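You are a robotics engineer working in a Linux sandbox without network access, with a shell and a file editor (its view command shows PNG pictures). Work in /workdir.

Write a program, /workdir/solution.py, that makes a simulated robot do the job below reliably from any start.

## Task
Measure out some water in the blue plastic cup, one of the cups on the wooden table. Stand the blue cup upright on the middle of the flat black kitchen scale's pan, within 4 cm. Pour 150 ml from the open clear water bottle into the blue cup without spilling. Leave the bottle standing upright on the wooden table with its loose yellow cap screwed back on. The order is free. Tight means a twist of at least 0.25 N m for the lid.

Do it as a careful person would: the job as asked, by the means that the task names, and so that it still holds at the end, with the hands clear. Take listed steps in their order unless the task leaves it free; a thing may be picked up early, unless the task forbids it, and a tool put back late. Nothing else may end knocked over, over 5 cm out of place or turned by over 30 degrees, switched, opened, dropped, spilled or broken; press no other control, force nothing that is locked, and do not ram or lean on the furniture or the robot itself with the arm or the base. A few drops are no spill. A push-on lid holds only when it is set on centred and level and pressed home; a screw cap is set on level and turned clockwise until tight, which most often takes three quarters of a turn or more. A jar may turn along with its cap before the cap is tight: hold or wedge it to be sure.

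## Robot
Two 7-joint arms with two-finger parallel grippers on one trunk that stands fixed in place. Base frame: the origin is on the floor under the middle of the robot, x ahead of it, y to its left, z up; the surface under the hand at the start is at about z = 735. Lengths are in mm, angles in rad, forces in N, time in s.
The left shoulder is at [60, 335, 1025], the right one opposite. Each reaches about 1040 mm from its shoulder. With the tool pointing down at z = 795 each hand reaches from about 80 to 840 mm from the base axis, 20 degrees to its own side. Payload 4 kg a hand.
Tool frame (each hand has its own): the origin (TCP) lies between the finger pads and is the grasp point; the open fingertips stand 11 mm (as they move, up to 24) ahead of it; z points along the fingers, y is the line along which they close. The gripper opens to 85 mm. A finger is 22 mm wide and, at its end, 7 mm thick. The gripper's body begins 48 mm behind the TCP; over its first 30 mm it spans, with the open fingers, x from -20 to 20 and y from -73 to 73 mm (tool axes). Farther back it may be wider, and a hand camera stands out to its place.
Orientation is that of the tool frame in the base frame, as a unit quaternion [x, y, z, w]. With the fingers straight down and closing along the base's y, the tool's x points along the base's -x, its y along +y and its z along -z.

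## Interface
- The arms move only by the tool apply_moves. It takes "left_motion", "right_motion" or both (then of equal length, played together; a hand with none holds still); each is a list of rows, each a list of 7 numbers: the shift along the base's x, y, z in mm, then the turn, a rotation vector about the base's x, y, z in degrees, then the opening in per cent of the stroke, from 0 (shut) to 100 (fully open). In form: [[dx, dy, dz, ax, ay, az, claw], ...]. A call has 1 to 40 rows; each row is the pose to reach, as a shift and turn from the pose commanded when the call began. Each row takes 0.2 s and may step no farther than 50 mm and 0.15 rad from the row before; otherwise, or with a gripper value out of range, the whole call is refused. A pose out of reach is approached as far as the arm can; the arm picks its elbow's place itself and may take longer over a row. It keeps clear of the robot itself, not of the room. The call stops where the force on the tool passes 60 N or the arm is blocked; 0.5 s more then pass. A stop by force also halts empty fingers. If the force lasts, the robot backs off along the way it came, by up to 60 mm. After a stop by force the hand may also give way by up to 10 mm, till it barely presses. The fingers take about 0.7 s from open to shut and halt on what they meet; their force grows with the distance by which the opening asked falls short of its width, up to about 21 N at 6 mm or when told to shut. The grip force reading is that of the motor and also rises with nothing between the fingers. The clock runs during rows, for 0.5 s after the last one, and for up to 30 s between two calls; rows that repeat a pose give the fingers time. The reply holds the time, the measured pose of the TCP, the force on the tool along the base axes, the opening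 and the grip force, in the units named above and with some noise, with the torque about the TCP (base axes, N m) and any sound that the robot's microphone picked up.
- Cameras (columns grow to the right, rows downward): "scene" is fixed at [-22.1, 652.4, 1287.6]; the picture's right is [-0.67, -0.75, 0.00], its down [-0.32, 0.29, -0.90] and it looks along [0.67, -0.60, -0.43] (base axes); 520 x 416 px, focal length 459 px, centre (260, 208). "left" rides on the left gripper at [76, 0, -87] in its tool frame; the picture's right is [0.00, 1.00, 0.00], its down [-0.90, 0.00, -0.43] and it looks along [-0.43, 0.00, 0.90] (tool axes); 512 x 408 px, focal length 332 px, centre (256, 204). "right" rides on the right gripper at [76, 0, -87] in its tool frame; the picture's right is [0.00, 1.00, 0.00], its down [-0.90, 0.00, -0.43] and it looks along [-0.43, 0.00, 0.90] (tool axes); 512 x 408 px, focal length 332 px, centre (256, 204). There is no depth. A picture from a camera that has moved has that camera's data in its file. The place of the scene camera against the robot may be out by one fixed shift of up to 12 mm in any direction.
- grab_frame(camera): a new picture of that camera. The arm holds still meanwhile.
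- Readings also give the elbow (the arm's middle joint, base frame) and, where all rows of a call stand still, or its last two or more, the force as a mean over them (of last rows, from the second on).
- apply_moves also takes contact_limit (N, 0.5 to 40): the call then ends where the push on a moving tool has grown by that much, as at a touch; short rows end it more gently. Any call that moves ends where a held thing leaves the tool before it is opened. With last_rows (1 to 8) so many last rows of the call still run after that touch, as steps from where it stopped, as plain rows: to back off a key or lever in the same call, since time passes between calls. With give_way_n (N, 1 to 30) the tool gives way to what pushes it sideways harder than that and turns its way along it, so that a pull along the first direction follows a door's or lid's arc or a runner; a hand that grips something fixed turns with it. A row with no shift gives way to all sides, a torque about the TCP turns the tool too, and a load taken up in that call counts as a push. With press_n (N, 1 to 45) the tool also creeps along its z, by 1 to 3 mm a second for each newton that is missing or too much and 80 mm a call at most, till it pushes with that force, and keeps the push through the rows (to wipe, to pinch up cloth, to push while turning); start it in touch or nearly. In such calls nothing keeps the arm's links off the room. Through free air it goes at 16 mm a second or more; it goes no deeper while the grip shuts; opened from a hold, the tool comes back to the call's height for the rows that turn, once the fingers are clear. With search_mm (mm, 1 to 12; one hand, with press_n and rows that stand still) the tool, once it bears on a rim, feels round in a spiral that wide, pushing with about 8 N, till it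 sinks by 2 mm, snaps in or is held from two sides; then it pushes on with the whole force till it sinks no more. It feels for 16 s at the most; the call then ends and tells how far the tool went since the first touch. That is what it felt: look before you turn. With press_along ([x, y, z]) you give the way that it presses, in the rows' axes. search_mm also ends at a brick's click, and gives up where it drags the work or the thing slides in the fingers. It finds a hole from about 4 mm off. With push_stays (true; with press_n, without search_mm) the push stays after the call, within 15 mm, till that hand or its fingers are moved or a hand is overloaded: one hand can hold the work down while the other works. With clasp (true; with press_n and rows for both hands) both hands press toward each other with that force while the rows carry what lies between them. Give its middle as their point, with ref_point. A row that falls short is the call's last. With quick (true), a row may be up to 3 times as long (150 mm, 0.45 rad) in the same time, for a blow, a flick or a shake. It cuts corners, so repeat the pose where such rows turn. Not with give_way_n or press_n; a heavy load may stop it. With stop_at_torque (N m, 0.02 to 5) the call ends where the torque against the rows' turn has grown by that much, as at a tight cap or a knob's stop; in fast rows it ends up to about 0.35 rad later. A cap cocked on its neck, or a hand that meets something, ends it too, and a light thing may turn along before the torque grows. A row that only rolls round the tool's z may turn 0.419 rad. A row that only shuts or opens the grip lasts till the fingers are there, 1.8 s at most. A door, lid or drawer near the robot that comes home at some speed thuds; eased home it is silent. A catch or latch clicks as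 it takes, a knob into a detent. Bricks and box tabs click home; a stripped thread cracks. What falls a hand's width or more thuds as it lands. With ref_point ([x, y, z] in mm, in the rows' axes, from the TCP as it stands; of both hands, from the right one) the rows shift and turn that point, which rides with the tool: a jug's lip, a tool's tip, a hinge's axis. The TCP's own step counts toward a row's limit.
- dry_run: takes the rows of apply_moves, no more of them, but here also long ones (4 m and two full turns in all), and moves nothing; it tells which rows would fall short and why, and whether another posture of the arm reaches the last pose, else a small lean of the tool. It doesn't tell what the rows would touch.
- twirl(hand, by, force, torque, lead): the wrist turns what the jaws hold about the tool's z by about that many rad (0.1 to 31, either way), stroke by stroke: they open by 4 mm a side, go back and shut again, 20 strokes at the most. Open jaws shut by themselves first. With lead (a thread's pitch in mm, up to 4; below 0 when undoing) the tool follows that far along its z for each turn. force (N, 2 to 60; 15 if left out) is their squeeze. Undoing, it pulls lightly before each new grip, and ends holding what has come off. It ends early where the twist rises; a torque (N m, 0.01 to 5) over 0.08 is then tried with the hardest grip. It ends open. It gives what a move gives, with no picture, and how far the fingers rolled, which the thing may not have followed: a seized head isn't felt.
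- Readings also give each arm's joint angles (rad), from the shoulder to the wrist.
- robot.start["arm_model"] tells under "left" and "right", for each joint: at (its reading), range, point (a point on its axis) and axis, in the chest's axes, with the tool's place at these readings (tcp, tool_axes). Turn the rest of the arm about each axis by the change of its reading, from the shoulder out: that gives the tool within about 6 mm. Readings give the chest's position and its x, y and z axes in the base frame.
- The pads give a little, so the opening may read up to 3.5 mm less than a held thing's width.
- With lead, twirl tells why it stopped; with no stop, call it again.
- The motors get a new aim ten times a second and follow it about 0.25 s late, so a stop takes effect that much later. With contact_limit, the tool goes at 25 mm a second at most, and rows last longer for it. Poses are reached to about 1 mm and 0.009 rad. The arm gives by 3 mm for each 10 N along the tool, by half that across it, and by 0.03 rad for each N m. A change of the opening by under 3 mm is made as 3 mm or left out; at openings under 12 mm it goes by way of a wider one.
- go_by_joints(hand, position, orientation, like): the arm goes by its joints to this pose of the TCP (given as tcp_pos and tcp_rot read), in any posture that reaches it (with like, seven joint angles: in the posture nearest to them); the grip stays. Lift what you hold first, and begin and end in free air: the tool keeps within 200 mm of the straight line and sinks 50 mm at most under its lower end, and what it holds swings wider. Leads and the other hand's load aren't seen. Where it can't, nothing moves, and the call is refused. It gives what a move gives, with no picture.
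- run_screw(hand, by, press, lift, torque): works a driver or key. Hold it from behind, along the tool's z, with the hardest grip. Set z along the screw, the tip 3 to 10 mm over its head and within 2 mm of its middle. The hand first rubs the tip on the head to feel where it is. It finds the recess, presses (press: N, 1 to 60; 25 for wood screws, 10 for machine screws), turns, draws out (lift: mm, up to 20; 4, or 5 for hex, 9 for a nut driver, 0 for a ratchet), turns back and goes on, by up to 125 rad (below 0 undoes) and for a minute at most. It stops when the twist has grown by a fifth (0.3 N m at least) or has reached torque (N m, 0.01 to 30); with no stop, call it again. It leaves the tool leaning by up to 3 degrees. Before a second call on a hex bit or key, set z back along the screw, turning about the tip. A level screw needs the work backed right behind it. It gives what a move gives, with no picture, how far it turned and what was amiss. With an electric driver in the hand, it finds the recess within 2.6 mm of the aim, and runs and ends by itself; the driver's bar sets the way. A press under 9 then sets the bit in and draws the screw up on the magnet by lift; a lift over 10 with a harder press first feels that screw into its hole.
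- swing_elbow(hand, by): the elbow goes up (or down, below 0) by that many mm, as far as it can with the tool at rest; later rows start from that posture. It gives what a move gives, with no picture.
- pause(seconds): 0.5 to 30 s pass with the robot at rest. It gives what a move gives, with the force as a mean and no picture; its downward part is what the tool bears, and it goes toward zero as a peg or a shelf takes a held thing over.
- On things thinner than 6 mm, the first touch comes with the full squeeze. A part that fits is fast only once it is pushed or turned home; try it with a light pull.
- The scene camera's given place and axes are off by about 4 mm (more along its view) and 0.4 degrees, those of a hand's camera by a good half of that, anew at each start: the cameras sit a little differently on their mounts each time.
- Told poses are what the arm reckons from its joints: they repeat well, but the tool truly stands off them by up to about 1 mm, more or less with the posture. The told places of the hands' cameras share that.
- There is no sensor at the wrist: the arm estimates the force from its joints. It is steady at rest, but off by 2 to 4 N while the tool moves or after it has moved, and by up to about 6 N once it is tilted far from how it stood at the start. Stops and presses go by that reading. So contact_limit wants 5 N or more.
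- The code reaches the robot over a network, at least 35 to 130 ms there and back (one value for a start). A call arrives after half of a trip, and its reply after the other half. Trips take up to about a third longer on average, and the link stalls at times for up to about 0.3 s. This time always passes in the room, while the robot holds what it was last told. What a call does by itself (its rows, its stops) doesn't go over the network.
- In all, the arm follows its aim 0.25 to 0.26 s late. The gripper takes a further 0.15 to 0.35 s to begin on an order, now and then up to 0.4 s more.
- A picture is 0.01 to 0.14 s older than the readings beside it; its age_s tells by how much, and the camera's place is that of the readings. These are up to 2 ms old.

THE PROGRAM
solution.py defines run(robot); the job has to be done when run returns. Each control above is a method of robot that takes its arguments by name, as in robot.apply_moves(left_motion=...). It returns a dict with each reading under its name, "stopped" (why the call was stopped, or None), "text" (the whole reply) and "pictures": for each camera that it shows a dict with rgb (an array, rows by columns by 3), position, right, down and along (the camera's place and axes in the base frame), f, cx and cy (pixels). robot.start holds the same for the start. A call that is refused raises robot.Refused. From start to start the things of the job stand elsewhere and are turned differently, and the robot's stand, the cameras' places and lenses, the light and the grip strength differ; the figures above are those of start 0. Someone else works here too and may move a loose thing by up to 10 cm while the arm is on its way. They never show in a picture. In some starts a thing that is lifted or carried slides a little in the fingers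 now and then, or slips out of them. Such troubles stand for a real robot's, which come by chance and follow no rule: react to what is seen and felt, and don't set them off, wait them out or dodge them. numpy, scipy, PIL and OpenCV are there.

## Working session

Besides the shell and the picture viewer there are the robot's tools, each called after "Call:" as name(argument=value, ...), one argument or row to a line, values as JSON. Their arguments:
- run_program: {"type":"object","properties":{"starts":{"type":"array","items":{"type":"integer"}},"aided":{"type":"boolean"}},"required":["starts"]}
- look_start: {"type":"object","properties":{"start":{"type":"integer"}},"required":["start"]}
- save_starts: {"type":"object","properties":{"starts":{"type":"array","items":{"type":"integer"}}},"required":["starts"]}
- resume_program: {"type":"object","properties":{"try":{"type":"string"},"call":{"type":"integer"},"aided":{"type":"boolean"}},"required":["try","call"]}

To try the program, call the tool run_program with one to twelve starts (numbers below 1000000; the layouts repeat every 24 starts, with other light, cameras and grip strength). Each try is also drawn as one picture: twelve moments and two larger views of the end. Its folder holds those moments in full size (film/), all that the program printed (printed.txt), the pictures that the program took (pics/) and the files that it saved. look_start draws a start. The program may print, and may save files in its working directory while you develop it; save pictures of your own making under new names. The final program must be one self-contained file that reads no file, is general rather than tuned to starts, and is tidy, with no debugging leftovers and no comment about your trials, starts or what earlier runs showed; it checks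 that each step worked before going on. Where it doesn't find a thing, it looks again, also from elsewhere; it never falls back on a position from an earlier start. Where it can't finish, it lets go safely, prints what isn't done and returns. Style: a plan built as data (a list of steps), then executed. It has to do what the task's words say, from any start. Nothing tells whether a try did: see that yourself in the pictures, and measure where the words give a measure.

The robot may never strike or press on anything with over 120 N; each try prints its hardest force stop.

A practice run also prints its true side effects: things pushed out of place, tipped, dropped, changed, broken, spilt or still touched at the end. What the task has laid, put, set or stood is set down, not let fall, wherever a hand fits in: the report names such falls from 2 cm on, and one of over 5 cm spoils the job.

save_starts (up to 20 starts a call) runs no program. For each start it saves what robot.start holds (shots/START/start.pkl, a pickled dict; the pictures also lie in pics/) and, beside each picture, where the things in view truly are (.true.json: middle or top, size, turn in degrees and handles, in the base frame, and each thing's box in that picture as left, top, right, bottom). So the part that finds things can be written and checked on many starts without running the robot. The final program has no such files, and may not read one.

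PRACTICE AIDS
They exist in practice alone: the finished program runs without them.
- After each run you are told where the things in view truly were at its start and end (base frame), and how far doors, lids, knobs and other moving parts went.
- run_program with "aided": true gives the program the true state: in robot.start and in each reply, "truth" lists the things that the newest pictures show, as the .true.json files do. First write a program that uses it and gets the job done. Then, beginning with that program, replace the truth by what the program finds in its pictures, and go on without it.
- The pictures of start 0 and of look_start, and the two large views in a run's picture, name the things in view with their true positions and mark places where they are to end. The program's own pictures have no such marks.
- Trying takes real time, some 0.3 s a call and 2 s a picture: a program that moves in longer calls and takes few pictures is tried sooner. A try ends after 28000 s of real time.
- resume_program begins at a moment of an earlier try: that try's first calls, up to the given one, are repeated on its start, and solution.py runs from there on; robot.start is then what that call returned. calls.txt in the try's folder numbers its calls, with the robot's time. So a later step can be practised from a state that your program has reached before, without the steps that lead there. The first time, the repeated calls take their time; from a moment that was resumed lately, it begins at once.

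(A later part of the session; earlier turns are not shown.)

```bash
cd /workdir/dev; cat p1_base.py p3_hand.py
```

```text
"""Stand the blue cup on the kitchen scale, pour 150 ml into it and cap the bottle again.

The left hand carries the cup, reads the scale and screws the cap on; the right hand
works the bottle. Lengths are in mm and angles in degrees, in the base frame.
"""
import re
from collections import namedtuple
from functools import cached_property, lru_cache

import cv2
import numpy as np
from scipy.spatial.transform import Rotation

# ---------------------------------------------------------------- the job and its things

WANTED_G = 150
SHORTFALL_G, LEEWAY_G = 4, 10
CAP_TORQUE, LEAST_TORQUE = 0.45, 0.3

TABLE = 735.0
PAN = TABLE + 18
PANEL_SIZE = (60.0, 24.5)
PANEL_TO_PAN = np.array([104.0, 0.0])
PAN_TO_SCALE, SCALE_SIZE = np.array([-18.0, 0.0]), np.array([184.0, 146.0])
CUP_HEIGHT, CUP_RADIUS, CUP_FOOT_RADIUS = 120.0, 48.5, 30.0
RIM_HEIGHT, RIM_RADIUS = 118.5, 47.0
WALL_SLANT = 11.0
BOTTLE_HEIGHT, BOTTLE_RADIUS, MOUTH_RADIUS = 213.0, 32.0, 13.0
RING_HEIGHT, RING_RADIUS = 198.0, 15.0
BOTTLE_DEPTHS, BOTTLE_RADII = [0, 13, 14, 22, 78, 213], [13, 13, 17, 17, 32, 32]
CAP_HEIGHT, CAP_RADIUS, THREAD_PITCH = 13.0, 16.0, 3.0

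# ---------------------------------------------------------------- the robot

SHOULDER = {"left": np.array([60.0, 335.0, 1025.0]), "right": np.array([60.0, -335.0, 1025.0])}
WRIST_LENGTH = 310.0
STRETCHES, STRAINS = [200, 255, 330, 712, 725, 925], [300, 22, 0, 0, 13, 1000]
FULL_OPENING = 85.0
CAMERA_PLACE, CAMERA_SIGHT = np.array([76.0, 0.0, -87.0]), np.array([-0.43, 0.0, 0.90])
UP = np.array([0.0, 0.0, 1.0])

# Balls (x, y, z, radius in tool axes) that cover a hand with its cameras and wrist.
HAND_BALLS = np.array([
    [0, -55, -55, 22], [0, 55, -55, 22], [0, 0, -70, 25], [0, 0, -110, 42], [0, 0, -155, 48],
    [0, 0, -205, 48], [0, 0, -255, 48], [0, 0, -310, 55], [80, 0, -97, 32],
    [62, -25, -165, 30], [62, 25, -165, 30]], float)


class Trouble(Exception):
    """A step did not work. It may name the action from which to begin again."""

    def __init__(self, reason, fallback=None):
        super().__init__(reason)
        self.fallback = fallback


# ---------------------------------------------------------------- geometry

def at(xy, z):
    return np.array([xy[0], xy[1], z], float)


def apart(a, b):
    """Distance between two places as seen from above."""
    return float(np.hypot(a[0] - b[0], a[1] - b[1]))


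def level(heading):
    return np.array([np.cos(np.radians(heading)), np.sin(np.radians(heading)), 0.0])


def bearing(hand, place):
    """Heading from a shoulder to a place."""
    dx, dy = np.asarray(place)[:2] - SHOULDER[hand][:2]
    return float(np.degrees(np.arctan2(dy, dx)))


def turn(axis, degrees):
    return Rotation.from_rotvec(np.asarray(axis) * np.radians(degrees))


def aim(heading, lean):
    """Tool leaning from straight down toward a heading, its camera on the upper side."""
    return Rotation.from_euler("ZYZ", [heading, 180 - lean, 180], degrees=True)


def halfway(first, second):
    return Rotation.from_rotvec((second * first.inv()).as_rotvec() / 2) * first


def strain(hand, pos, rot):
    """How badly a pose folds or stretches the arm, by the wrist's distance from the shoulder."""
    return np.interp(np.linalg.norm(pos - WRIST_LENGTH * rot.apply(UP) - SHOULDER[hand]), STRETCHES, STRAINS)


def hand_balls(pos, rot, gap):
    fingers = [[0, side * (gap / 2 + out), z, r] for side in (-1, 1)
               for out, z, r in ((4, 10, 11), (10, -22, 16))]
    balls = np.vstack([HAND_BALLS, fingers])
    return np.column_stack([pos + rot.apply(balls[:, :3]), balls[:, 3]])


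def room(pos, rot, gap, posts):
    """Least clearance between a hand and upright posts, each given as x, y, top, radius."""
    if not len(posts):
        return np.inf
    balls, posts = hand_balls(pos, rot, gap)[:, None], np.asarray(posts, float)[None]
    aside = np.linalg.norm(balls[..., :2] - posts[..., :2], axis=-1) - posts[..., 3]
    above = balls[..., 2] - posts[..., 2]
    return float((np.hypot(np.maximum(aside, 0), np.maximum(above, 0)) - balls[..., 3]).min())


def detour(start, goal, posts, width):
    """A point to pass on the way, so that a thing of this radius keeps off the posts."""
    start, goal = np.asarray(start)[:2], np.asarray(goal)[:2]
    offsets = np.mgrid[-240:241:20, -240:241:20].reshape(2, -1).T
    vias = (start + goal) / 2 + offsets
    share = np.linspace(0, 1, 25)[:, None, None]
    path = np.concatenate([start + share * (vias - start), goal + share * (vias - goal)])
    cost = (np.linalg.norm(vias - start, axis=1) + np.linalg.norm(vias - goal, axis=1)
            + 0.05 * np.linalg.norm(offsets, axis=1))
    for post in posts:
        wanted = min(post[3] + width, apart(post, start), apart(post, goal))
        nearest = np.linalg.norm(path - np.asarray(post[:2]), axis=-1).min(axis=0)
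        cost += 30 * np.maximum(wanted - nearest, 0)
    return vias[cost.argmin()]



# ---------------------------------------------------------------- moving

def glide(start, goal, step=40.0, swing=7.0):
    """Poses of a straight move that starts and ends gently, at most so many mm and degrees apart."""
    shift, twist = goal[0] - start[0], (goal[1] * start[1].inv()).as_rotvec()
    rows = 1.5 * max(np.linalg.norm(shift) / step, np.degrees(np.linalg.norm(twist)) / swing)
    share = np.linspace(0, 1, max(int(np.ceil(rows)), 1) + 1)[1:]
    return [(start[0] + part * shift, Rotation.from_rotvec(part * twist) * start[1])
            for part in share ** 2 * (3 - 2 * share)]


def route(poses, step=40.0, swing=7.0):
    return [pose for start, goal in zip(poses, poses[1:]) for pose in glide(start, goal, step, swing)]


class Link:
    """The robot with its newest readings."""

    def __init__(self, robot):
        self.robot, self.readings = robot, robot.start

    def call(self, control, **arguments):
        try:
            reply = getattr(self.robot, control)(**arguments)
        except self.robot.Refused as refusal:
            raise Trouble(f"{control} was refused: {refusal}") from refusal
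        if "left_tcp_pos" in reply:
            self.readings = reply
        return reply


class Hand:
    """One arm with its gripper and its camera."""

    def __init__(self, link, name):
        self.link, self.name = link, name
        self.opening = FULL_OPENING
        self.rest = None  # the pose in which what it holds would stand on something

    @property
    def pos(self):
        return np.array(self.link.readings[f"{self.name}_tcp_pos"], float)

    @property
    def rot(self):
        return Rotation.from_quat(self.link.readings[f"{self.name}_tcp_rot"])

    @property
    def pose(self):
        return self.pos, self.rot

    @property
    def gap(self):
        return self.link.readings[f"{self.name}_finger_gap"]

    def holds(self, widths):
        return self.opening == 0 and widths[0] < self.gap < widths[1]

    def posts(self):
        return [(x, y, z + radius, radius) for x, y, z, radius in hand_balls(*self.pose, self.gap)]

    def look(self):
        picture = self.link.call("grab_frame", camera=self.name)["pictures"][self.name]
        return View(picture, *self.pose, self.gap)

    def motion(self, poses):
        """Poses as the rows of a call."""
        here, undo, claw = self.pos, self.rot.inv(), 100 * self.opening / FULL_OPENING
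        rows = [[*(pos - here), *(rot * undo).as_rotvec(degrees=True), claw] for pos, rot in poses]
        return {f"{self.name}_motion": np.array(rows).tolist()}

    def reaches(self, poses):
        return not self.link.call("dry_run", **self.motion(poses)).get(f"{self.name} hand would fall short")

    def play(self, poses, **options):
        """Run through poses, one to a row. Tells why the robot stopped, if it did."""
        for first in range(0, len(poses), 40):
            stopped = self.link.call("apply_moves", **self.motion(poses[first:first + 40]), **options)["stopped"]
            if stopped:
                return stopped
        return None

    def follow(self, poses, slack=8.0):
        stopped = self.play(poses)
        if stopped:
            raise Trouble(stopped)
        if np.linalg.norm(self.pos - poses[-1][0]) > slack:
            raise Trouble(f"the {self.name} hand fell short of its aim")

    def move(self, pos, rot=None, step=40.0, slack=8.0):
        self.follow(glide(self.pose, (pos, self.rot if rot is None else rot), step), slack)

    def travel(self, pos, rot, posts, slack=8.0):
        """Move to a pose by the lowest way that keeps the hand off the posts."""
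        def least_room(poses):
            return min(room(*pose, self.opening, posts) for pose in poses)

        wanted = min(30.0, least_room([self.pose, (pos, rot)]) - 2)
        ways = [[self.pose, (pos, rot)]]
        for z in (max(self.pos[2], pos[2]), TABLE + 290, TABLE + 350):
            ways.append([self.pose, (at(self.pos, max(z, self.pos[2])), self.rot),
                         (at(pos, max(z, pos[2])), rot), (pos, rot)])
        routes = [route(way) for way in ways]
        self.follow(max(routes, key=lambda poses: min(least_room(poses), wanted)), slack)

    def grip(self, opening):
        self.opening = opening
        self.play([self.pose] * 2)

    def lower(self, z):
        """Go down slowly to a height, or until something bears. Tells whether it did."""
        start = self.pos
        rows = int(np.ceil(max(start[2] - z, 1) / 4))
        poses = [(at(start, height), self.rot) for height in np.linspace(start[2], z, rows + 1)[1:]]
        return self.play(poses, contact_limit=6) is not None

    def set_down(self, z, beyond):
        """Lower what is held to where it should bear. A touch well above that has to come twice."""
        for _ in range(4):
            before = self.pos[2]
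            if not self.lower(z - beyond):
                return False
            if self.pos[2] < z + 12 or self.pos[2] > before - 2:
                break
        return True

    def take_posture(self, pos, rot, joints):
        self.link.call("go_by_joints", hand=self.name, position=list(pos),
                       orientation=rot.as_quat().tolist(), like=joints)
        if np.linalg.norm(self.pos - pos) > 20:
            raise Trouble(f"the {self.name} arm did not reach its working posture")
```

```bash
cd /workdir/dev; sed -n 1,420p p4_job.py
```

```text
# ---------------------------------------------------------------- what is known of the scene

LOOKOUT_Z = TABLE + 390
SIDE_STEP = np.array([330.0, 230.0, 1170.0])
POSTURES = {
    "right": ((500.0, -220.0, 1080.0), aim(50, 55), [-1.39, 0.68, -1.69, 2.09, 0.08, 0.37, 0.77]),
    "left": ((500.0, 120.0, 1130.0), aim(-20, 30), [0.45, 0.2, 0.0, 1.6, 0.0, 0.8, 0.0]),
}
RIGHT_PARK = np.array([510.0, -335.0, LOOKOUT_Z]), aim(45, 30)
# Hand, x, y, heading and lean. Those after the first few serve only while something is missing.
LOOKOUTS = [
    ("left", 500, 120, -20, 30), ("right", 510, -335, 45, 30), ("left", 560, -30, -30, 35),
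    ("left", 620, 130, -5, 45), ("left", 400, -70, -45, 15), ("left", 500, 130, -25, 5),
    ("right", 540, -190, 62, 62), ("right", 440, -250, 20, 15), ("right", 560, -330, 20, 45),
    ("left", 560, -20, 25, 50), ("left", 720, 60, 0, 50), ("left", 700, 230, -40, 45),
    ("left", 680, 250, 5, 30)]
USUAL_LOOKOUTS = 4
TABLE_MAP = grid((650, -100), TABLE, 400, 5.0)


class Job:
    """The two hands and what they have found out."""

    def __init__(self, robot):
        self.link = Link(robot)
        self.left, self.right = Hand(self.link, "left"), Hand(self.link, "right")
        self.cup = self.bottle = self.cap = self.panel = None
        self.other_cups = []
        self.bare = np.zeros(TABLE_MAP.shape[:2], bool)
        self.pan_stages = self.watch_pose = self.empty_grams = None
        self.camera_error = None  # of the left camera, in tool axes
        self.cap_on_neck = False
        self.poured = 0
        self.tilt = 0.0  # of the bottle
        self.brink = DRY_TILT  # the tilt up to which the water has been poured off

    @property
    def pan(self):
        return pan_middle(self.panel)

    def ground(self, xy):
        """The height of what a thing stands on here."""
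        local = turn(UP, -self.panel.heading).apply(at(xy - self.pan, 0))[:2] - PAN_TO_SCALE
        return PAN if all(np.abs(local) < SCALE_SIZE / 2) else TABLE

    def is_bare(self, xy):
        return self.bare.flat[distances(xy).argmin()]

    def posts(self, cup=True, bottle=True):
        """The tall things on the table, each as x, y, top, radius."""
        posts = [(*xy, TABLE + CUP_HEIGHT, CUP_RADIUS) for xy in self.other_cups]
        if cup and self.cup is not None:
            posts.append((*self.cup, PAN + CUP_HEIGHT, CUP_RADIUS))
        if bottle and self.bottle is not None:
            posts += [(*self.bottle, TABLE + 165, BOTTLE_RADIUS), (*self.bottle, TABLE + BOTTLE_HEIGHT + 4, 18)]
        return posts

    def spot_cup(self, view, near, half=150):
        for foot in sorted((TABLE, PAN), key=lambda z: z != self.ground(near)):
            found = [cup.xy for cup in find_cups(view, near, half, foot) if self.ground(cup.xy) == foot
                     and all(apart(cup.xy, other) > 45 for other in self.other_cups)]
            if found:
                return min(found, key=lambda xy: apart(xy, near))
        return None

    def spot_cap(self, view, near, half=140):
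        cap = find_cap(view, near, half, self.ground(near))
        if cap is not None and self.ground(cap) != self.ground(near):
            return find_cap(view, cap, 60, self.ground(cap))
        return cap


def distances(xy):
    """How far each place of the table's map is from a place."""
    return np.linalg.norm(TABLE_MAP[..., :2] - np.asarray(xy)[:2], axis=-1)


def free_places(job, liked, shunned):
    """Some places on bare wood within reach of both hands, each with its cost, best first."""
    bare = cv2.morphologyEx(job.bare.astype(np.uint8), cv2.MORPH_CLOSE, np.ones((2, 2)))
    clearance = 5.0 * cv2.distanceTransform(np.pad(bare, 1), cv2.DIST_L2, 5)[1:-1, 1:-1]
    cost = (0.1 * distances(liked) + 10 * np.maximum(50 - clearance, 0)
            + 3 * np.maximum(distances(SHOULDER["left"]) - 625, 0)
            + 3 * np.maximum(distances(SHOULDER["right"]) - 660, 0))
    cost += 2 * np.maximum(150 - np.min([distances(xy) for xy in shunned], axis=0), 0)
    places = TABLE_MAP[..., :2].reshape(-1, 2)
    return [(cost.flat[index], places[index]) for index in np.argsort(cost, axis=None)[:200:20]]


def placed(stages, xy):
    """The poses of a way in to a thing that stands here."""
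    return [(at(xy, 0) + offset, rot) for offset, rot in stages]


def hardship(hand, poses, gap, posts):
    """How badly poses suit an arm: by its reach and by the room that is left round the hand."""
    least_room = min(room(*pose, gap, posts) for pose in poses)
    return max(strain(hand, *pose) for pose in poses) + np.interp(least_room, [-60, 5, 25], [1340, 40, 0])


def overlook(place, swing=0.0):
    """A high pose from which the left camera has a place in the middle of its picture.

    The wrist stays well out, as the elbow may swing to either side once the upper arm stands upright.
    """
    heading = bearing("left", place) + swing
    options = []
    for lean in range(0, 66, 5):
        rot = aim(heading, lean)
        eye, sight = rot.apply(CAMERA_PLACE), rot.apply(CAMERA_SIGHT)
        pos = place + sight * (LOOKOUT_Z + eye[2] - place[2]) / sight[2] - eye
        cramp = max(460 - apart(pos - WRIST_LENGTH * rot.apply(UP), SHOULDER["left"]), 0)
        options.append((strain("left", pos, rot) + cramp + 0.1 * abs(lean - 40), pos, rot))
    return min(options, key=lambda option: option[0])[1:]


def reset_left_arm(job, xy):
    """Raise the left hand and bring its arm back to the posture with the elbow up, facing a place."""
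    left = job.left
    left.opening = FULL_OPENING
    if left.pos[2] < LOOKOUT_Z - 20:
        left.move(at(left.pos, LOOKOUT_Z), aim(bearing("left", left.pos), 40), slack=100)
    joints = [-np.radians(bearing("left", xy)), 0.4, 0.0, 1.4, 0.0, 0.9, 0.0]
    left.take_posture(*overlook(at(xy, TABLE + CUP_HEIGHT)), joints)


def seek(job, what, find, near, z):
    """Look for a thing with the left camera: about its last place, and then all over the table."""
    job.left.opening = FULL_OPENING
    poses = [overlook(at(near, z), swing) for swing in (0, 40, -40)]
    poses += [(at((x, y), LOOKOUT_Z), aim(heading, lean)) for name, x, y, heading, lean in LOOKOUTS if name == "left"]
    for tries, pose in enumerate(poses):
        job.left.travel(*pose, job.posts(), slack=60)
        found = find(job.left.look(), near, 150 if tries < 3 else 400)
        if found is not None:
            return found
    raise Trouble(f"the {what} is nowhere to be seen")


def close_in(hand, stages, place, locate):
    """Approach a thing stage by stage, each given as an offset from its place and a turn.

    Gives the place last seen and whether the hand has arrived. It backs off if the thing has moved.
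    """
    for index, stage in enumerate(stages):
        hand.move(*placed([stage], place)[0], step=25)
        seen = locate(place)
        if seen is None and index == len(stages) - 1:
            break  # the fingers may hide it by now, and their grip will tell
        if seen is None or apart(seen, place) > 12:
            if index:
                hand.follow(route([hand.pose] + placed(stages, place)[index - 1::-1], step=25))
            if seen is None:
                raise Trouble("it was lost from sight on the way in")
            return seen, False
        place = seen
    return place, True


# ---------------------------------------------------------------- getting ready

def raise_hands(job):
    if job.left.pos[1] > SIDE_STEP[1] + 60 or job.left.pos[0] > SIDE_STEP[0]:
        job.left.move(SIDE_STEP)
    for hand in (job.right, job.left):
        hand.take_posture(*POSTURES[hand.name])


def survey(job):
    """Find the cups, the bottle, the cap and the scale, and map the bare wood."""
    cups, best = [], {}

    def keep(name, value, flaw):
        if value is not None and (name not in best or flaw(value) < best[name][0]):
            best[name] = flaw(value), value

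    for count, (name, x, y, heading, lean) in enumerate(LOOKOUTS, 1):
        hand = getattr(job, name)
        hand.move(at((x, y), LOOKOUT_Z), aim(heading, lean), slack=60)
        view = hand.look()
        middle = view.eye[:2] + 0.5 * view.axes[2, :2] * (view.eye[2] - TABLE) / -view.axes[2, 2]
        job.bare |= view.sample(view.wood, TABLE_MAP) > 0.5
        keep("bottle", find_neck(view, middle, 400), lambda xy: apart(xy, view.eye))
        keep("cap", find_cap(view, middle, 400), lambda xy: apart(xy, view.eye))
        keep("panel", find_panel(view, middle, 400), lambda panel: -panel.match)
        for cup in find_cups(view, middle, 480):
            same = [old for old in cups if apart(old.xy, cup.xy) < 45]
            cups = [old for old in cups if apart(old.xy, cup.xy) >= 45]
            cups.append(Cup(cup.xy, max(each.blueness for each in same + [cup])))
        cups.sort(key=lambda cup: -cup.blueness)
        blue_enough = 0.15 if count < len(LOOKOUTS) else 0.03
        if count >= USUAL_LOOKOUTS and len(best) == 3 and cups and cups[0].blueness > blue_enough:
            job.cup, job.other_cups = cups[0].xy, [cup.xy for cup in cups[1:]]
            job.bottle, job.cap, job.panel = (best[name][1] for name in ("bottle", "cap", "panel"))
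            job.right.move(*RIGHT_PARK)
            return
    raise Trouble("not all the things of the job are to be seen")


# ---------------------------------------------------------------- the cup

CUP_GAPS = (3.0, 16.0)
CUP_OPENING = 38.0
CUP_LIFT = 42.0
CUP_SWING = 6.0  # how far the hanging cup's foot swings toward the fingers
GOOD_MATCH = 0.94
# Poses for reading the scale: TCP from the pan's middle, heading and lean.
WATCH_POSES = [((-165, 75, 207), -30, 65), ((-120, 125, 215), -55, 65), ((-190, 55, 270), -15, 60),
               ((-135, 70, 275), -35, 55), ((-200, 130, 220), -35, 75)]


def cup_stages(heading, lean, foot):
    """The way in to a pinch of the rim's right side: one finger inside the cup and one outside."""
    rot = turn(level(heading), WALL_SLANT + 0.15 * max(lean - 45, 0)) * aim(heading, lean)
    depth = np.interp(lean, [20, 50, 70], [9, 6, 0])
    pinch = 46.5 * level(heading - 90) + (foot + CUP_HEIGHT - depth) * UP
    return [(pinch - back * rot.apply(UP) + up * UP, rot) for back, up in ((50, 70), (15, 32), (0, 0))]


def plan_cup(job):
    """The lean of the hand and its headings at the cup and at the pan."""
    posts = job.posts(cup=False)

    def best_heading(xy, lean, liked, swings):
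        options = []
        for swing in swings:
            heading = bearing("left", xy) + liked + swing
            poses = placed(cup_stages(heading, lean, job.ground(xy))[1:], xy)
            options.append((hardship("left", poses, CUP_OPENING, posts) + 0.1 * abs(swing), heading))
        return min(options)

    plans = []
    for lean in range(20, 71, 5):
        taking = best_heading(job.cup, lean, 10, (-10, 0, 10, 20))
        standing = best_heading(job.pan, lean, 0, (-20, -10, 0, 10, 20, 30))
        plans.append((taking[0] + standing[0] + 0.1 * lean, lean, taking[1], standing[1]))
    return min(plans)[1:]


def take_cup(job):
    left = job.left
    let_go(job)
    reset_left_arm(job, job.cup)
    job.cup = seek(job, "blue cup", job.spot_cup, job.cup, TABLE + CUP_HEIGHT)
    for _ in range(4):
        lean, heading, pan_heading = plan_cup(job)
        stages = cup_stages(heading, lean, job.ground(job.cup))
        left.opening = CUP_OPENING
        left.travel(*placed(stages, job.cup)[0], job.posts(), slack=40)
        job.cup, arrived = close_in(left, stages, job.cup, lambda near: job.spot_cup(left.look(), near))
        if arrived:
            break
    else:
        raise Trouble("the blue cup does not stay in one place")
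    left.grip(0)
    left.rest = left.pose
    job.pan_stages = cup_stages(pan_heading, lean, PAN)
    if left.holds(CUP_GAPS):
        left.move(at(left.pos, job.pan_stages[-1][0][2] + CUP_LIFT - (PAN - TABLE)), step=15)
    if not left.holds(CUP_GAPS):
        raise Trouble("the fingers do not hold the cup")


def stand_cup(job):
    left = job.left
    (far, rot), (near, _), (down, _) = job.pan_stages
    height = left.pos[2]
    place = at(job.pan, 0) - CUP_SWING * at(down, 0) / np.hypot(*down[:2])
    via = detour(job.cup, job.pan, job.posts(cup=False), CUP_RADIUS + 20)
    grip = (left.pos[:2] - job.cup + down[:2]) / 2
    left.follow(route([left.pose, (at(via + grip, height), halfway(left.rot, rot)),
                       (at(place + down, height), rot)], step=25))
    job.cup = job.pan
    if not left.holds(CUP_GAPS):
        raise Trouble("the cup has left the fingers")
    left.set_down(down[2], 0.5)
    left.grip(CUP_OPENING)
    left.rest = None
    left.follow(route([left.pose] + [(place + offset, rot) for offset in (near, far)], step=25))


def find_watch_pose(job):
    """Put the left camera where it reads the display well and sees the cup."""
    job.left.opening = FULL_OPENING
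    readings = []
    for offset, heading, lean in WATCH_POSES:
        pose = at(job.pan, PAN) + offset, aim(heading, lean)
        job.left.travel(*pose, job.posts(), slack=20)
        panel = find_panel(job.left.look(), job.panel.xy, 130)
        if panel is not None:
            readings.append((panel.match, pose, panel))
            if panel.match > GOOD_MATCH:
                break
    if not readings:
        raise Trouble("the scale's display cannot be read")
    _, job.watch_pose, job.panel = max(readings, key=lambda reading: reading[0])
    job.left.travel(*job.watch_pose, job.posts(), slack=20)


def check_cup(job):
    cup = job.spot_cup(job.left.look(), job.pan)
    if cup is None:
        raise Trouble("the blue cup is not seen on the scale", take_cup)
    job.cup = cup
    if apart(cup, job.pan) > 28:
        raise Trouble("the blue cup stands too far from the middle of the pan", take_cup)


def weigh(job):
    """The weight on the display as seen from the watch pose, or None."""
    view = job.left.look()
    panel = read_panel(view, job.panel.xy, job.panel.heading)
    if panel.match < job.panel.match - 0.04:
        panel = find_panel(view, job.panel.xy, 40) or panel
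    return panel.grams if panel.match > job.panel.match - 0.08 else None


def settled_weight(job):
    """Weigh until the display stands still."""
    last = None
    for tries in range(8):
        grams = weigh(job)
        if grams is not None and last is not None and abs(grams - last) <= 1:
            return grams
        last = grams
        if grams is None and tries % 2:
            find_watch_pose(job)
        job.link.call("pause", seconds=0.5)
    raise Trouble("the scale shows no steady weight")


def weigh_empty_cup(job):
    find_watch_pose(job)
    check_cup(job)
    if job.empty_grams is None:
        job.empty_grams = settled_weight(job)


# ---------------------------------------------------------------- the bottle

BOTTLE_GAPS = (50.0, 70.0)
GRIP_HEIGHT = 80.0
BOTTLE_LEAN = 70.0
BOTTLE_LIFT = 60.0
POUR_HEADING = 5.0
DRY_TILT, MOST_TILT = 45.0, 112.0
DASH_G = 12


def bottle_stages(heading):
    """The way in to a grip round the bottle's body."""
    return [((TABLE + GRIP_HEIGHT + up) * UP - back * level(heading), aim(heading, BOTTLE_LEAN))
            for back, up in ((78, 180), (74, 130), (68, 85), (60, 45), (42, 14), (2, 0))]


def bottle_headings(job, xy):
    """The right hand's headings for a bottle that stands here, each with its hardship, best first."""
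    options = []
    for heading in range(-20, 121, 5):
        poses = placed(bottle_stages(heading)[2:], xy)
        swing = heading - bearing("right", xy)
        options.append((hardship("right", poses, FULL_OPENING, job.posts(bottle=False))
                        + 0.1 * abs(swing) + 3 * max(-10 - swing, 0), heading))
    return sorted(options)


def plan_bottle(job):
    """The best way in to the bottle that the arm can follow."""
    plans = [bottle_stages(heading) for _, heading in bottle_headings(job, job.bottle)[:4]]
    for stages in plans:
        if job.right.reaches(placed(stages, job.bottle)):
            return stages
    return plans[0]


def take_bottle(job):
    left, right = job.left, job.right
    let_go(job)
    reset_left_arm(job, job.bottle)
    job.bottle = seek(job, "bottle", find_neck, job.bottle, TABLE + RING_HEIGHT)
    for _ in range(4):
        stages = plan_bottle(job)
        right.travel(*placed(stages, job.bottle)[0], job.posts(), slack=40)
        job.bottle, arrived = close_in(right, stages, job.bottle, lambda near: find_neck(left.look(), near, 150))
        if arrived:
            break
    else:
        raise Trouble("the bottle does not stay in one place")
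    right.grip(0)
    right.rest = right.pose
    job.bare |= distances(job.bottle) < BOTTLE_RADIUS + 8
    if right.holds(BOTTLE_GAPS):
        right.move(right.pos + BOTTLE_LIFT * UP, step=15)
    if not right.holds(BOTTLE_GAPS):
        raise Trouble("the fingers do not hold the bottle")


def carry_bottle(job, pos, rot):
    right = job.right
    via = detour(right.pos, pos, job.posts(bottle=False), BOTTLE_RADIUS + 25)
    midway = at(via, (right.pos[2] + pos[2]) / 2), halfway(right.rot, rot)
    try:
        right.follow(route([right.pose, midway, (pos, rot)], step=25, swing=5))
    finally:
        job.bottle = right.pos[:2]


def pour_pose(cup, tilt):
    """The right hand's pose at a tilt: the lip low over the cup, the bottle clear of its rim."""
    ahead, across = level(POUR_HEADING), level(POUR_HEADING + 90)
    sine, cosine = np.sin(np.radians(tilt)), np.cos(np.radians(tilt))
    lip = np.interp(tilt, [0, DRY_TILT, 90], [-115, -20, -13])
    depths = np.linspace(0, BOTTLE_HEIGHT, 72)
    bulges = np.interp(depths, BOTTLE_DEPTHS, BOTTLE_RADII) - MOUTH_RADIUS
    floors = np.where(lip - depths * sine + bulges * cosine > -62, PAN + CUP_HEIGHT + 16, TABLE + BOTTLE_LIFT)
    lip_z = max((floors + depths * cosine + bulges * sine).max(), PAN + CUP_HEIGHT + 32)
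    axis, side = sine * across + cosine * UP, cosine * across - sine * UP
    pos = (at(cup, lip_z) + lip * across - 7 * ahead
```

```bash
cd /workdir/dev; sed -n 420,830p p4_job.py
```

```text
    pos = (at(cup, lip_z) + lip * across - 7 * ahead
           - MOUTH_RADIUS * side - (BOTTLE_HEIGHT - GRIP_HEIGHT) * axis)
    return pos, turn(ahead, -tilt) * aim(POUR_HEADING, BOTTLE_LEAN)


def tilt_through(job, tilts):
    job.tilt = tilts[-1]
    job.right.follow([pour_pose(job.cup, tilt) for tilt in tilts])


def tilt_to(job, tilt, step=3.0):
    rows = max(int(np.ceil(abs(tilt - job.tilt) / step)), 1)
    tilt_through(job, np.linspace(job.tilt, tilt, rows + 1)[1:])


def trickle(job):
    """Tilt the bottle by the display, ever more slowly, until the weight is about made up."""
    tilt_to(job, job.brink - 2)
    grams, flow, clock = job.empty_grams + job.poured, 0.0, job.link.readings["t"]
    period, running = 1.0, False
    while job.tilt < MOST_TILT:
        missing = job.empty_grams + WANTED_G - grams
        if missing <= flow * (period / 2 + 0.2) or (flow < 1.5 and missing <= DASH_G):
            return
        running |= flow > 1.5
        wanted = np.clip(missing / 4, 4, 12)
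        step = np.clip(0.08 * (wanted - flow) + flow * period / 22, -1.0, 1.0) if running else 2.0
        tilt_to(job, job.tilt + step)
        reading, now = weigh(job), job.link.readings["t"]
        if reading is None or not grams - 6 < reading < grams + 50:
            return
        period = now - clock
        flow = max(reading - grams, 0) / period
        grams, clock = reading, now
    raise Trouble("the bottle has run dry", stand_bottle)


def add_water(job):
    """Pour what is missing: much as a stream, little as a short dash."""
    if WANTED_G - job.poured > DASH_G:
        try:
            trickle(job)
        finally:
            job.brink = job.tilt
            tilt_to(job, job.tilt - 12, step=6)
    else:
        job.brink += 0.5
        tilt_to(job, job.brink - 6)
        tilt_through(job, job.brink - np.array([3, 1, 0, 0, 0, 0, 4, 8]))
    before, job.poured = job.poured, settled_weight(job) - job.empty_grams
    if job.poured < before - 5:
        raise Trouble("the weight on the scale has dropped", pour)


def right_bottle(job):
    """Bring the bottle upright from the tilt that the hand has really reached."""
    job.tilt = np.degrees((job.right.rot * aim(POUR_HEADING, BOTTLE_LEAN).inv()).magnitude())
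    tilt_to(job, 0.0)


def pour(job):
    if job.poured >= WANTED_G - SHORTFALL_G:
        return
    reset_left_arm(job, job.pan)
    carry_bottle(job, *pour_pose(job.cup, 0))
    job.tilt = 0.0
    job.left.travel(*job.watch_pose, job.posts(bottle=False), slack=20)
    job.poured = settled_weight(job) - job.empty_grams
    check_cup(job)
    try:
        for _ in range(15):
            if not job.right.holds(BOTTLE_GAPS):
                raise Trouble("the bottle has left the fingers")
            if job.poured >= WANTED_G - SHORTFALL_G:
                return
            add_water(job)
        raise Trouble("the cup is still short of water")
    finally:
        right_bottle(job)


def capping_place(job):
    """Bare wood on which both hands have room to work on the bottle."""
    options = free_places(job, job.pan, job.other_cups + [job.cup, job.cap])
    return min(options, key=lambda option: option[0] + bottle_headings(job, option[1])[0][0])[1]


def stand_bottle(job):
    left, right = job.left, job.right
    place = capping_place(job)
    left.travel(*overlook(at(place, TABLE + RING_HEIGHT)), job.posts(), slack=60)
    offset, rot = bottle_stages(bottle_headings(job, place)[0][1])[-1]
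    carry_bottle(job, at(place, BOTTLE_LIFT) + offset, rot)
    right.rest = at(place, 0) + offset, rot
    if not (right.set_down(offset[2], 12) and right.holds(BOTTLE_GAPS)):
        raise Trouble("the bottle did not come to stand on the table")
    right.grip(BOTTLE_GAPS[1] + 4)
    right.grip(0)
    right.rest = right.pose
    neck = find_neck(left.look(), place, 30)
    if neck is not None:
        job.bottle = neck
    if not right.holds(BOTTLE_GAPS):
        raise Trouble("the fingers do not hold the bottle")


# ---------------------------------------------------------------- the cap

CAP_GAPS = (26.0, 37.0)
CAP_OPENING = 60.0
CAP_GRIP = 25.0
CAP_SIGHT = 87.0
SEATED_Z = TABLE + BOTTLE_HEIGHT + 19
HOLLOW = 0.33
# Where the hands face each other to pass the cap: TCP, turn and joint angles.
HANDOVER = np.array([420.0, -50.0, 1180.0])
GIVING = HANDOVER, aim(-90, 90), [0.46, 0.39, 0.35, 2.04, -1.76, 1.58, 2.4]
TAKING = HANDOVER - (0, 120, 0), aim(90, 90) * turn(UP, 90), [-1.2, 1.04, -1.52, 1.93, -0.66, 0.93, 0.28]


def sight_neck(job):
    """Find the held bottle's neck from opposite sides, which cancels the camera's own error."""
    left = job.left
    let_go_left(job)
    if not job.right.holds(BOTTLE_GAPS):
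        raise Trouble("the bottle is not held", take_bottle)
    reset_left_arm(job, job.bottle)
    ahead = bearing("left", job.bottle)
    above = at(job.bottle, TABLE + RING_HEIGHT + CAP_SIGHT)
    left.travel(above, aim(ahead, 0), job.posts())
    sightings = []
    for swing in (-90, 0, 90):
        left.move(above, aim(ahead + swing, 0))
        if swing:
            sightings.append(find_neck(left.look(), job.bottle, 30))
    if any(sighting is None for sighting in sightings):
        raise Trouble("the neck is not seen from above", take_bottle)
    job.bottle = np.mean(sightings, axis=0)
    job.camera_error = left.rot.inv().apply(at(sightings[1] - job.bottle, 0))


def cap_stages(heading, lean, foot):
    """The way in to a grip on the cap's sides."""
    rot = aim(heading, lean)
    grip = (foot + CAP_GRIP) * UP - 0.2 * lean * level(heading)
    return [(grip - back * rot.apply(UP), rot) for back in (135, 68, 30, 0)]


def plan_cap(job, xy, leans):
    """The lean and the stages that bring the left hand to a cap that lies here. It leans only if it must."""
    posts, options = job.posts() + job.right.posts(), []
    for lean in leans:
        for swing in range(-135, 136, 15):
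            heading = bearing("left", xy) + swing
            stages = cap_stages(heading, lean, job.ground(xy))
            clutter = sum(not job.is_bare(at(xy, 0) + side * level(heading + 90)) for side in (-38, 38))
            cost = (hardship("left", placed(stages, xy), CAP_OPENING, posts) + 12 * clutter
                    + 0.8 * lean + abs(swing) * (0.02 + lean / 200))
            options.append((cost, lean, stages))
    options.sort(key=lambda option: option[0])
    return next((option for option in options[:6] if job.left.reaches(placed(option[2], xy))), options[0])[1:]


def grip_loose_cap(job):
    """Shut the left fingers on the cap. Gives their lean and whether its open side is up."""
    left = job.left
    let_go_left(job)
    reset_left_arm(job, job.cap)
    job.cap = seek(job, "cap", job.spot_cap, job.cap, TABLE)
    hollows = []

    def locate(near):
        view = left.look()
        cap = job.spot_cap(view, near)
        if cap is not None:
            hollows.append(hollowness(view, cap, job.ground(cap)))
        return cap

    for _ in range(4):
        lean, stages = plan_cap(job, job.cap, (0, 35, 55))
        if min(room(*pose, CAP_OPENING, job.right.posts()) for pose in placed(stages, job.cap)) < 0:
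            raise Trouble("the hand that holds the bottle is in the way", take_bottle)
        left.opening = CAP_OPENING
        left.travel(*placed(stages, job.cap)[0], job.posts() + job.right.posts())
        job.cap, arrived = close_in(left, stages, job.cap, locate)
        if arrived:
            break
    else:
        raise Trouble("the cap does not stay in one place")
    left.grip(0)
    left.rest = left.pose
    if not left.holds(CAP_GAPS):
        raise Trouble("the fingers do not hold the cap")
    return lean, np.median(hollows[-3:]) > HOLLOW


def lay_cap(hand, poses, posts):
    """Lay the held cap down at the end of a way in, and draw the hand back."""
    hand.travel(*poses[0], posts)
    hand.follow(route(poses[:-1], step=25))
    hand.move(poses[-1][0] + 10 * UP, step=25)
    hand.set_down(poses[-1][0][2], 1)
    hand.grip(CAP_OPENING)
    hand.rest = None
    hand.follow(route([hand.pose, poses[0]], step=25))


def shift_cap(job, lean):
    """Draw the cap out of a tight corner and lay it where the hand can come from above."""
    left = job.left
    left.move(left.pos - 60 * left.rot.apply(UP) + 10 * UP, step=20)
    posts = job.posts() + job.right.posts()
    place = free_places(job, job.cap, posts)[0][1]
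    lay_cap(left, placed(plan_cap(job, place, [lean])[1], place), posts)
    job.cap = place


def pass_cap(job):
    """Hand the cap over with the hands face to face and their fingers crosswise."""
    left, right = job.left, job.right
    left.take_posture(*GIVING)
    left.move(*GIVING[:2])
    right.opening = CAP_OPENING
    right.take_posture(*TAKING)
    right.move(*TAKING[:2])
    right.move(HANDOVER - (0, 2 * CAP_GRIP - CAP_HEIGHT, 0), TAKING[1], step=10)
    right.grip(0)
    taken = right.holds(CAP_GAPS)
    (left if taken else right).grip(CAP_OPENING)
    right.move(*TAKING[:2], step=15)
    left.take_posture(SIDE_STEP, aim(0, 20), POSTURES["left"][2])
    if not taken:
        raise Trouble("the right hand did not get hold of the cap")


def turn_cap_over(job):
    """Pass the cap to the right hand, which so comes to lay it down the other way up."""
    left, right = job.left, job.right
    left.move(at(left.pos, SEATED_Z + 60), step=25)
    let_go_right(job)
    right.travel(*RIGHT_PARK, job.posts(), slack=60)
    try:
        pass_cap(job)
        job.cap = free_places(job, job.cap, job.posts())[0][1]
        heading = bearing("right", job.cap)
        right.take_posture(at(job.cap, SEATED_Z + 60), aim(heading, 0),
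                           [-np.radians(heading), 0.8, 0.0, 0.9, 0.0, 1.5, 0.0])
        lay_cap(right, placed(cap_stages(heading, 0, TABLE), job.cap), job.posts())
    finally:
        right.opening = FULL_OPENING
        right.move(at(right.pos, max(right.pos[2], SEATED_Z + 60)))
        right.take_posture(*POSTURES["right"])


def take_cap(job):
    """Lift the cap from the table, or from the neck if it has not gone on properly."""
    left = job.left
    if not job.right.holds(BOTTLE_GAPS):
        raise Trouble("the bottle is not held", take_bottle)
    if job.cap_on_neck:
        job.link.call("twirl", hand="left", by=-12, force=15, lead=-THREAD_PITCH)
        job.cap_on_neck, left.opening = False, 0
    else:
        lean, upturned = grip_loose_cap(job)
        if lean:
            shift_cap(job, lean)
            raise Trouble("it lay in a tight corner and had to be shifted first")
        if upturned:
            turn_cap_over(job)
            raise Trouble("it lay upside down and had to be turned over first", take_bottle)
    if left.holds(CAP_GAPS):
        left.move(at(left.pos, SEATED_Z + 25), step=25)
    if not left.holds(CAP_GAPS):
        raise Trouble("the fingers do not hold the cap")


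def seat_cap(job):
    left = job.left
    rot = aim(bearing("left", job.bottle) + 45, 0)
    # The camera's error has put the cap off the middle of the pads, along their width.
    place = at(job.bottle, 0) + rot.apply([0.8 * job.camera_error[0], 0, 0])
    left.follow(route([left.pose, (at(place, left.pos[2]), halfway(left.rot, rot)), (at(place, SEATED_Z + 18), rot)]))
    left.move(at(place, SEATED_Z + 14), rot)
    if not (left.set_down(SEATED_Z, 12) and left.holds(CAP_GAPS)):
        raise Trouble("the cap did not meet the neck")
    if left.pos[2] > SEATED_Z + 1.5:
        left.play([left.pose] * 3, press_n=8, search_mm=5)


def tighten_cap(job):
    """Turn the cap until it is tight. A stop within half a turn means that it sits cocked."""
    job.cap_on_neck = True
    reply = job.link.call("twirl", hand="left", by=12, force=15, torque=CAP_TORQUE, lead=THREAD_PITCH)
    job.left.opening = CAP_OPENING
    reason = reply["stopped"] or ""
    slip = re.search(r"slip, at about ([\d.]+) N m", reason)
    if "rose to the torque" not in reason and not (slip and float(slip[1]) >= LEAST_TORQUE):
        raise Trouble("the cap did not come tight")
    if reply["fingers rolled"] < np.pi:
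        raise Trouble("the cap has jammed before it was home")


# ---------------------------------------------------------------- letting go

def put_back(hand):
    """Set what a hand holds down at its resting pose."""
    pos, rot = hand.rest
    if apart(hand.pos, pos) > 5:
        hand.move(hand.pos + 25 * UP, step=20)
        hand.move(at(pos, hand.pos[2]), rot, step=20)
    if hand.pos[2] > pos[2] + 3:
        hand.set_down(pos[2], 1)


def let_go_left(job):
    left = job.left
    if left.rest is not None and left.holds((CUP_GAPS[0], CAP_GAPS[1])):
        put_back(left)
    left.rest = None
    if left.opening < CUP_OPENING:
        left.grip(min(left.gap + 30, FULL_OPENING))
    if left.pos[2] < SEATED_Z + 50:
        left.move(at(left.pos - 40 * left.rot.apply(UP), SEATED_Z + 60), step=25, slack=80)


def let_go_right(job):
    right = job.right
    if right.rest is None:
        return
    if right.holds(BOTTLE_GAPS):
        if apart(right.pos, right.rest[0]) > 5:
            carry_bottle(job, right.rest[0] + BOTTLE_LIFT * UP, right.rest[1])
        put_back(right)
    right.rest = None
    right.grip(FULL_OPENING)
    back = -at(right.rot.apply(UP), 0)
    right.follow(route([right.pose] + [(right.pos + away * back + up * UP, right.rot)
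                                       for away, up in ((45, 14), (66, 60), (80, 190))], step=25), slack=60)


def let_go(job):
    let_go_left(job)
    let_go_right(job)


def clear_hands(job):
    let_go(job)
    job.right.travel(*RIGHT_PARK, job.posts(), slack=60)


def check_result(job):
    top = TABLE + BOTTLE_HEIGHT + 3.5 - CAP_HEIGHT
    reset_left_arm(job, job.bottle)
    seek(job, "cap", lambda view, near, _: find_cap(view, near, 25, top), job.bottle, top)
    find_watch_pose(job)
    check_cup(job)
    job.poured = settled_weight(job) - job.empty_grams
    job.left.travel(*overlook(at(job.pan, PAN)), job.posts(), slack=60)
    print(f"The cap is on the bottle and the cup holds {job.poured} g of water.")
    if abs(job.poured - WANTED_G) > LEEWAY_G:
        print(f"Not done: measure out {WANTED_G} g of water")


# ---------------------------------------------------------------- the plan

Step = namedtuple("Step", "name action fallback")

PLAN = [
    Step("raise the hands", raise_hands, raise_hands),
    Step("find the things", survey, survey),
    Step("pick up the blue cup", take_cup, take_cup),
    Step("stand the cup on the scale", stand_cup, take_cup),
    Step("weigh the empty cup", weigh_empty_cup, take_cup),
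    Step("pick up the bottle", take_bottle, take_bottle),
    Step("pour the water", pour, take_bottle),
    Step("stand the bottle on the table", stand_bottle, take_bottle),
    Step("sight the bottle's neck", sight_neck, sight_neck),
    Step("pick up the cap", take_cap, take_cap),
    Step("set the cap on the bottle", seat_cap, sight_neck),
    Step("screw the cap tight", tighten_cap, take_cap),
    Step("take the hands away", clear_hands, clear_hands),
    Step("check the result", check_result, check_result),
]
MOST_SETBACKS = 7


def run(robot):
    job = Job(robot)
    actions = [step.action for step in PLAN]
    setbacks = [0] * len(PLAN)
    index = 0
    while index < len(PLAN):
        step = PLAN[index]
        try:
            step.action(job)
            index += 1
        except Trouble as trouble:
            print(f"Could not {step.name}: {trouble}")
            setbacks[index] += 1
            if setbacks[index] > MOST_SETBACKS:
                break
            index = actions.index(trouble.fallback or step.fallback)
    if index < len(PLAN):
        for release in (let_go_left, let_go_right):
            try:
                release(job)
            except Trouble as trouble:
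                print(f"Could not let go: {trouble}")
        print("Not done: " + "; ".join(step.name for step in PLAN[index:]))
```

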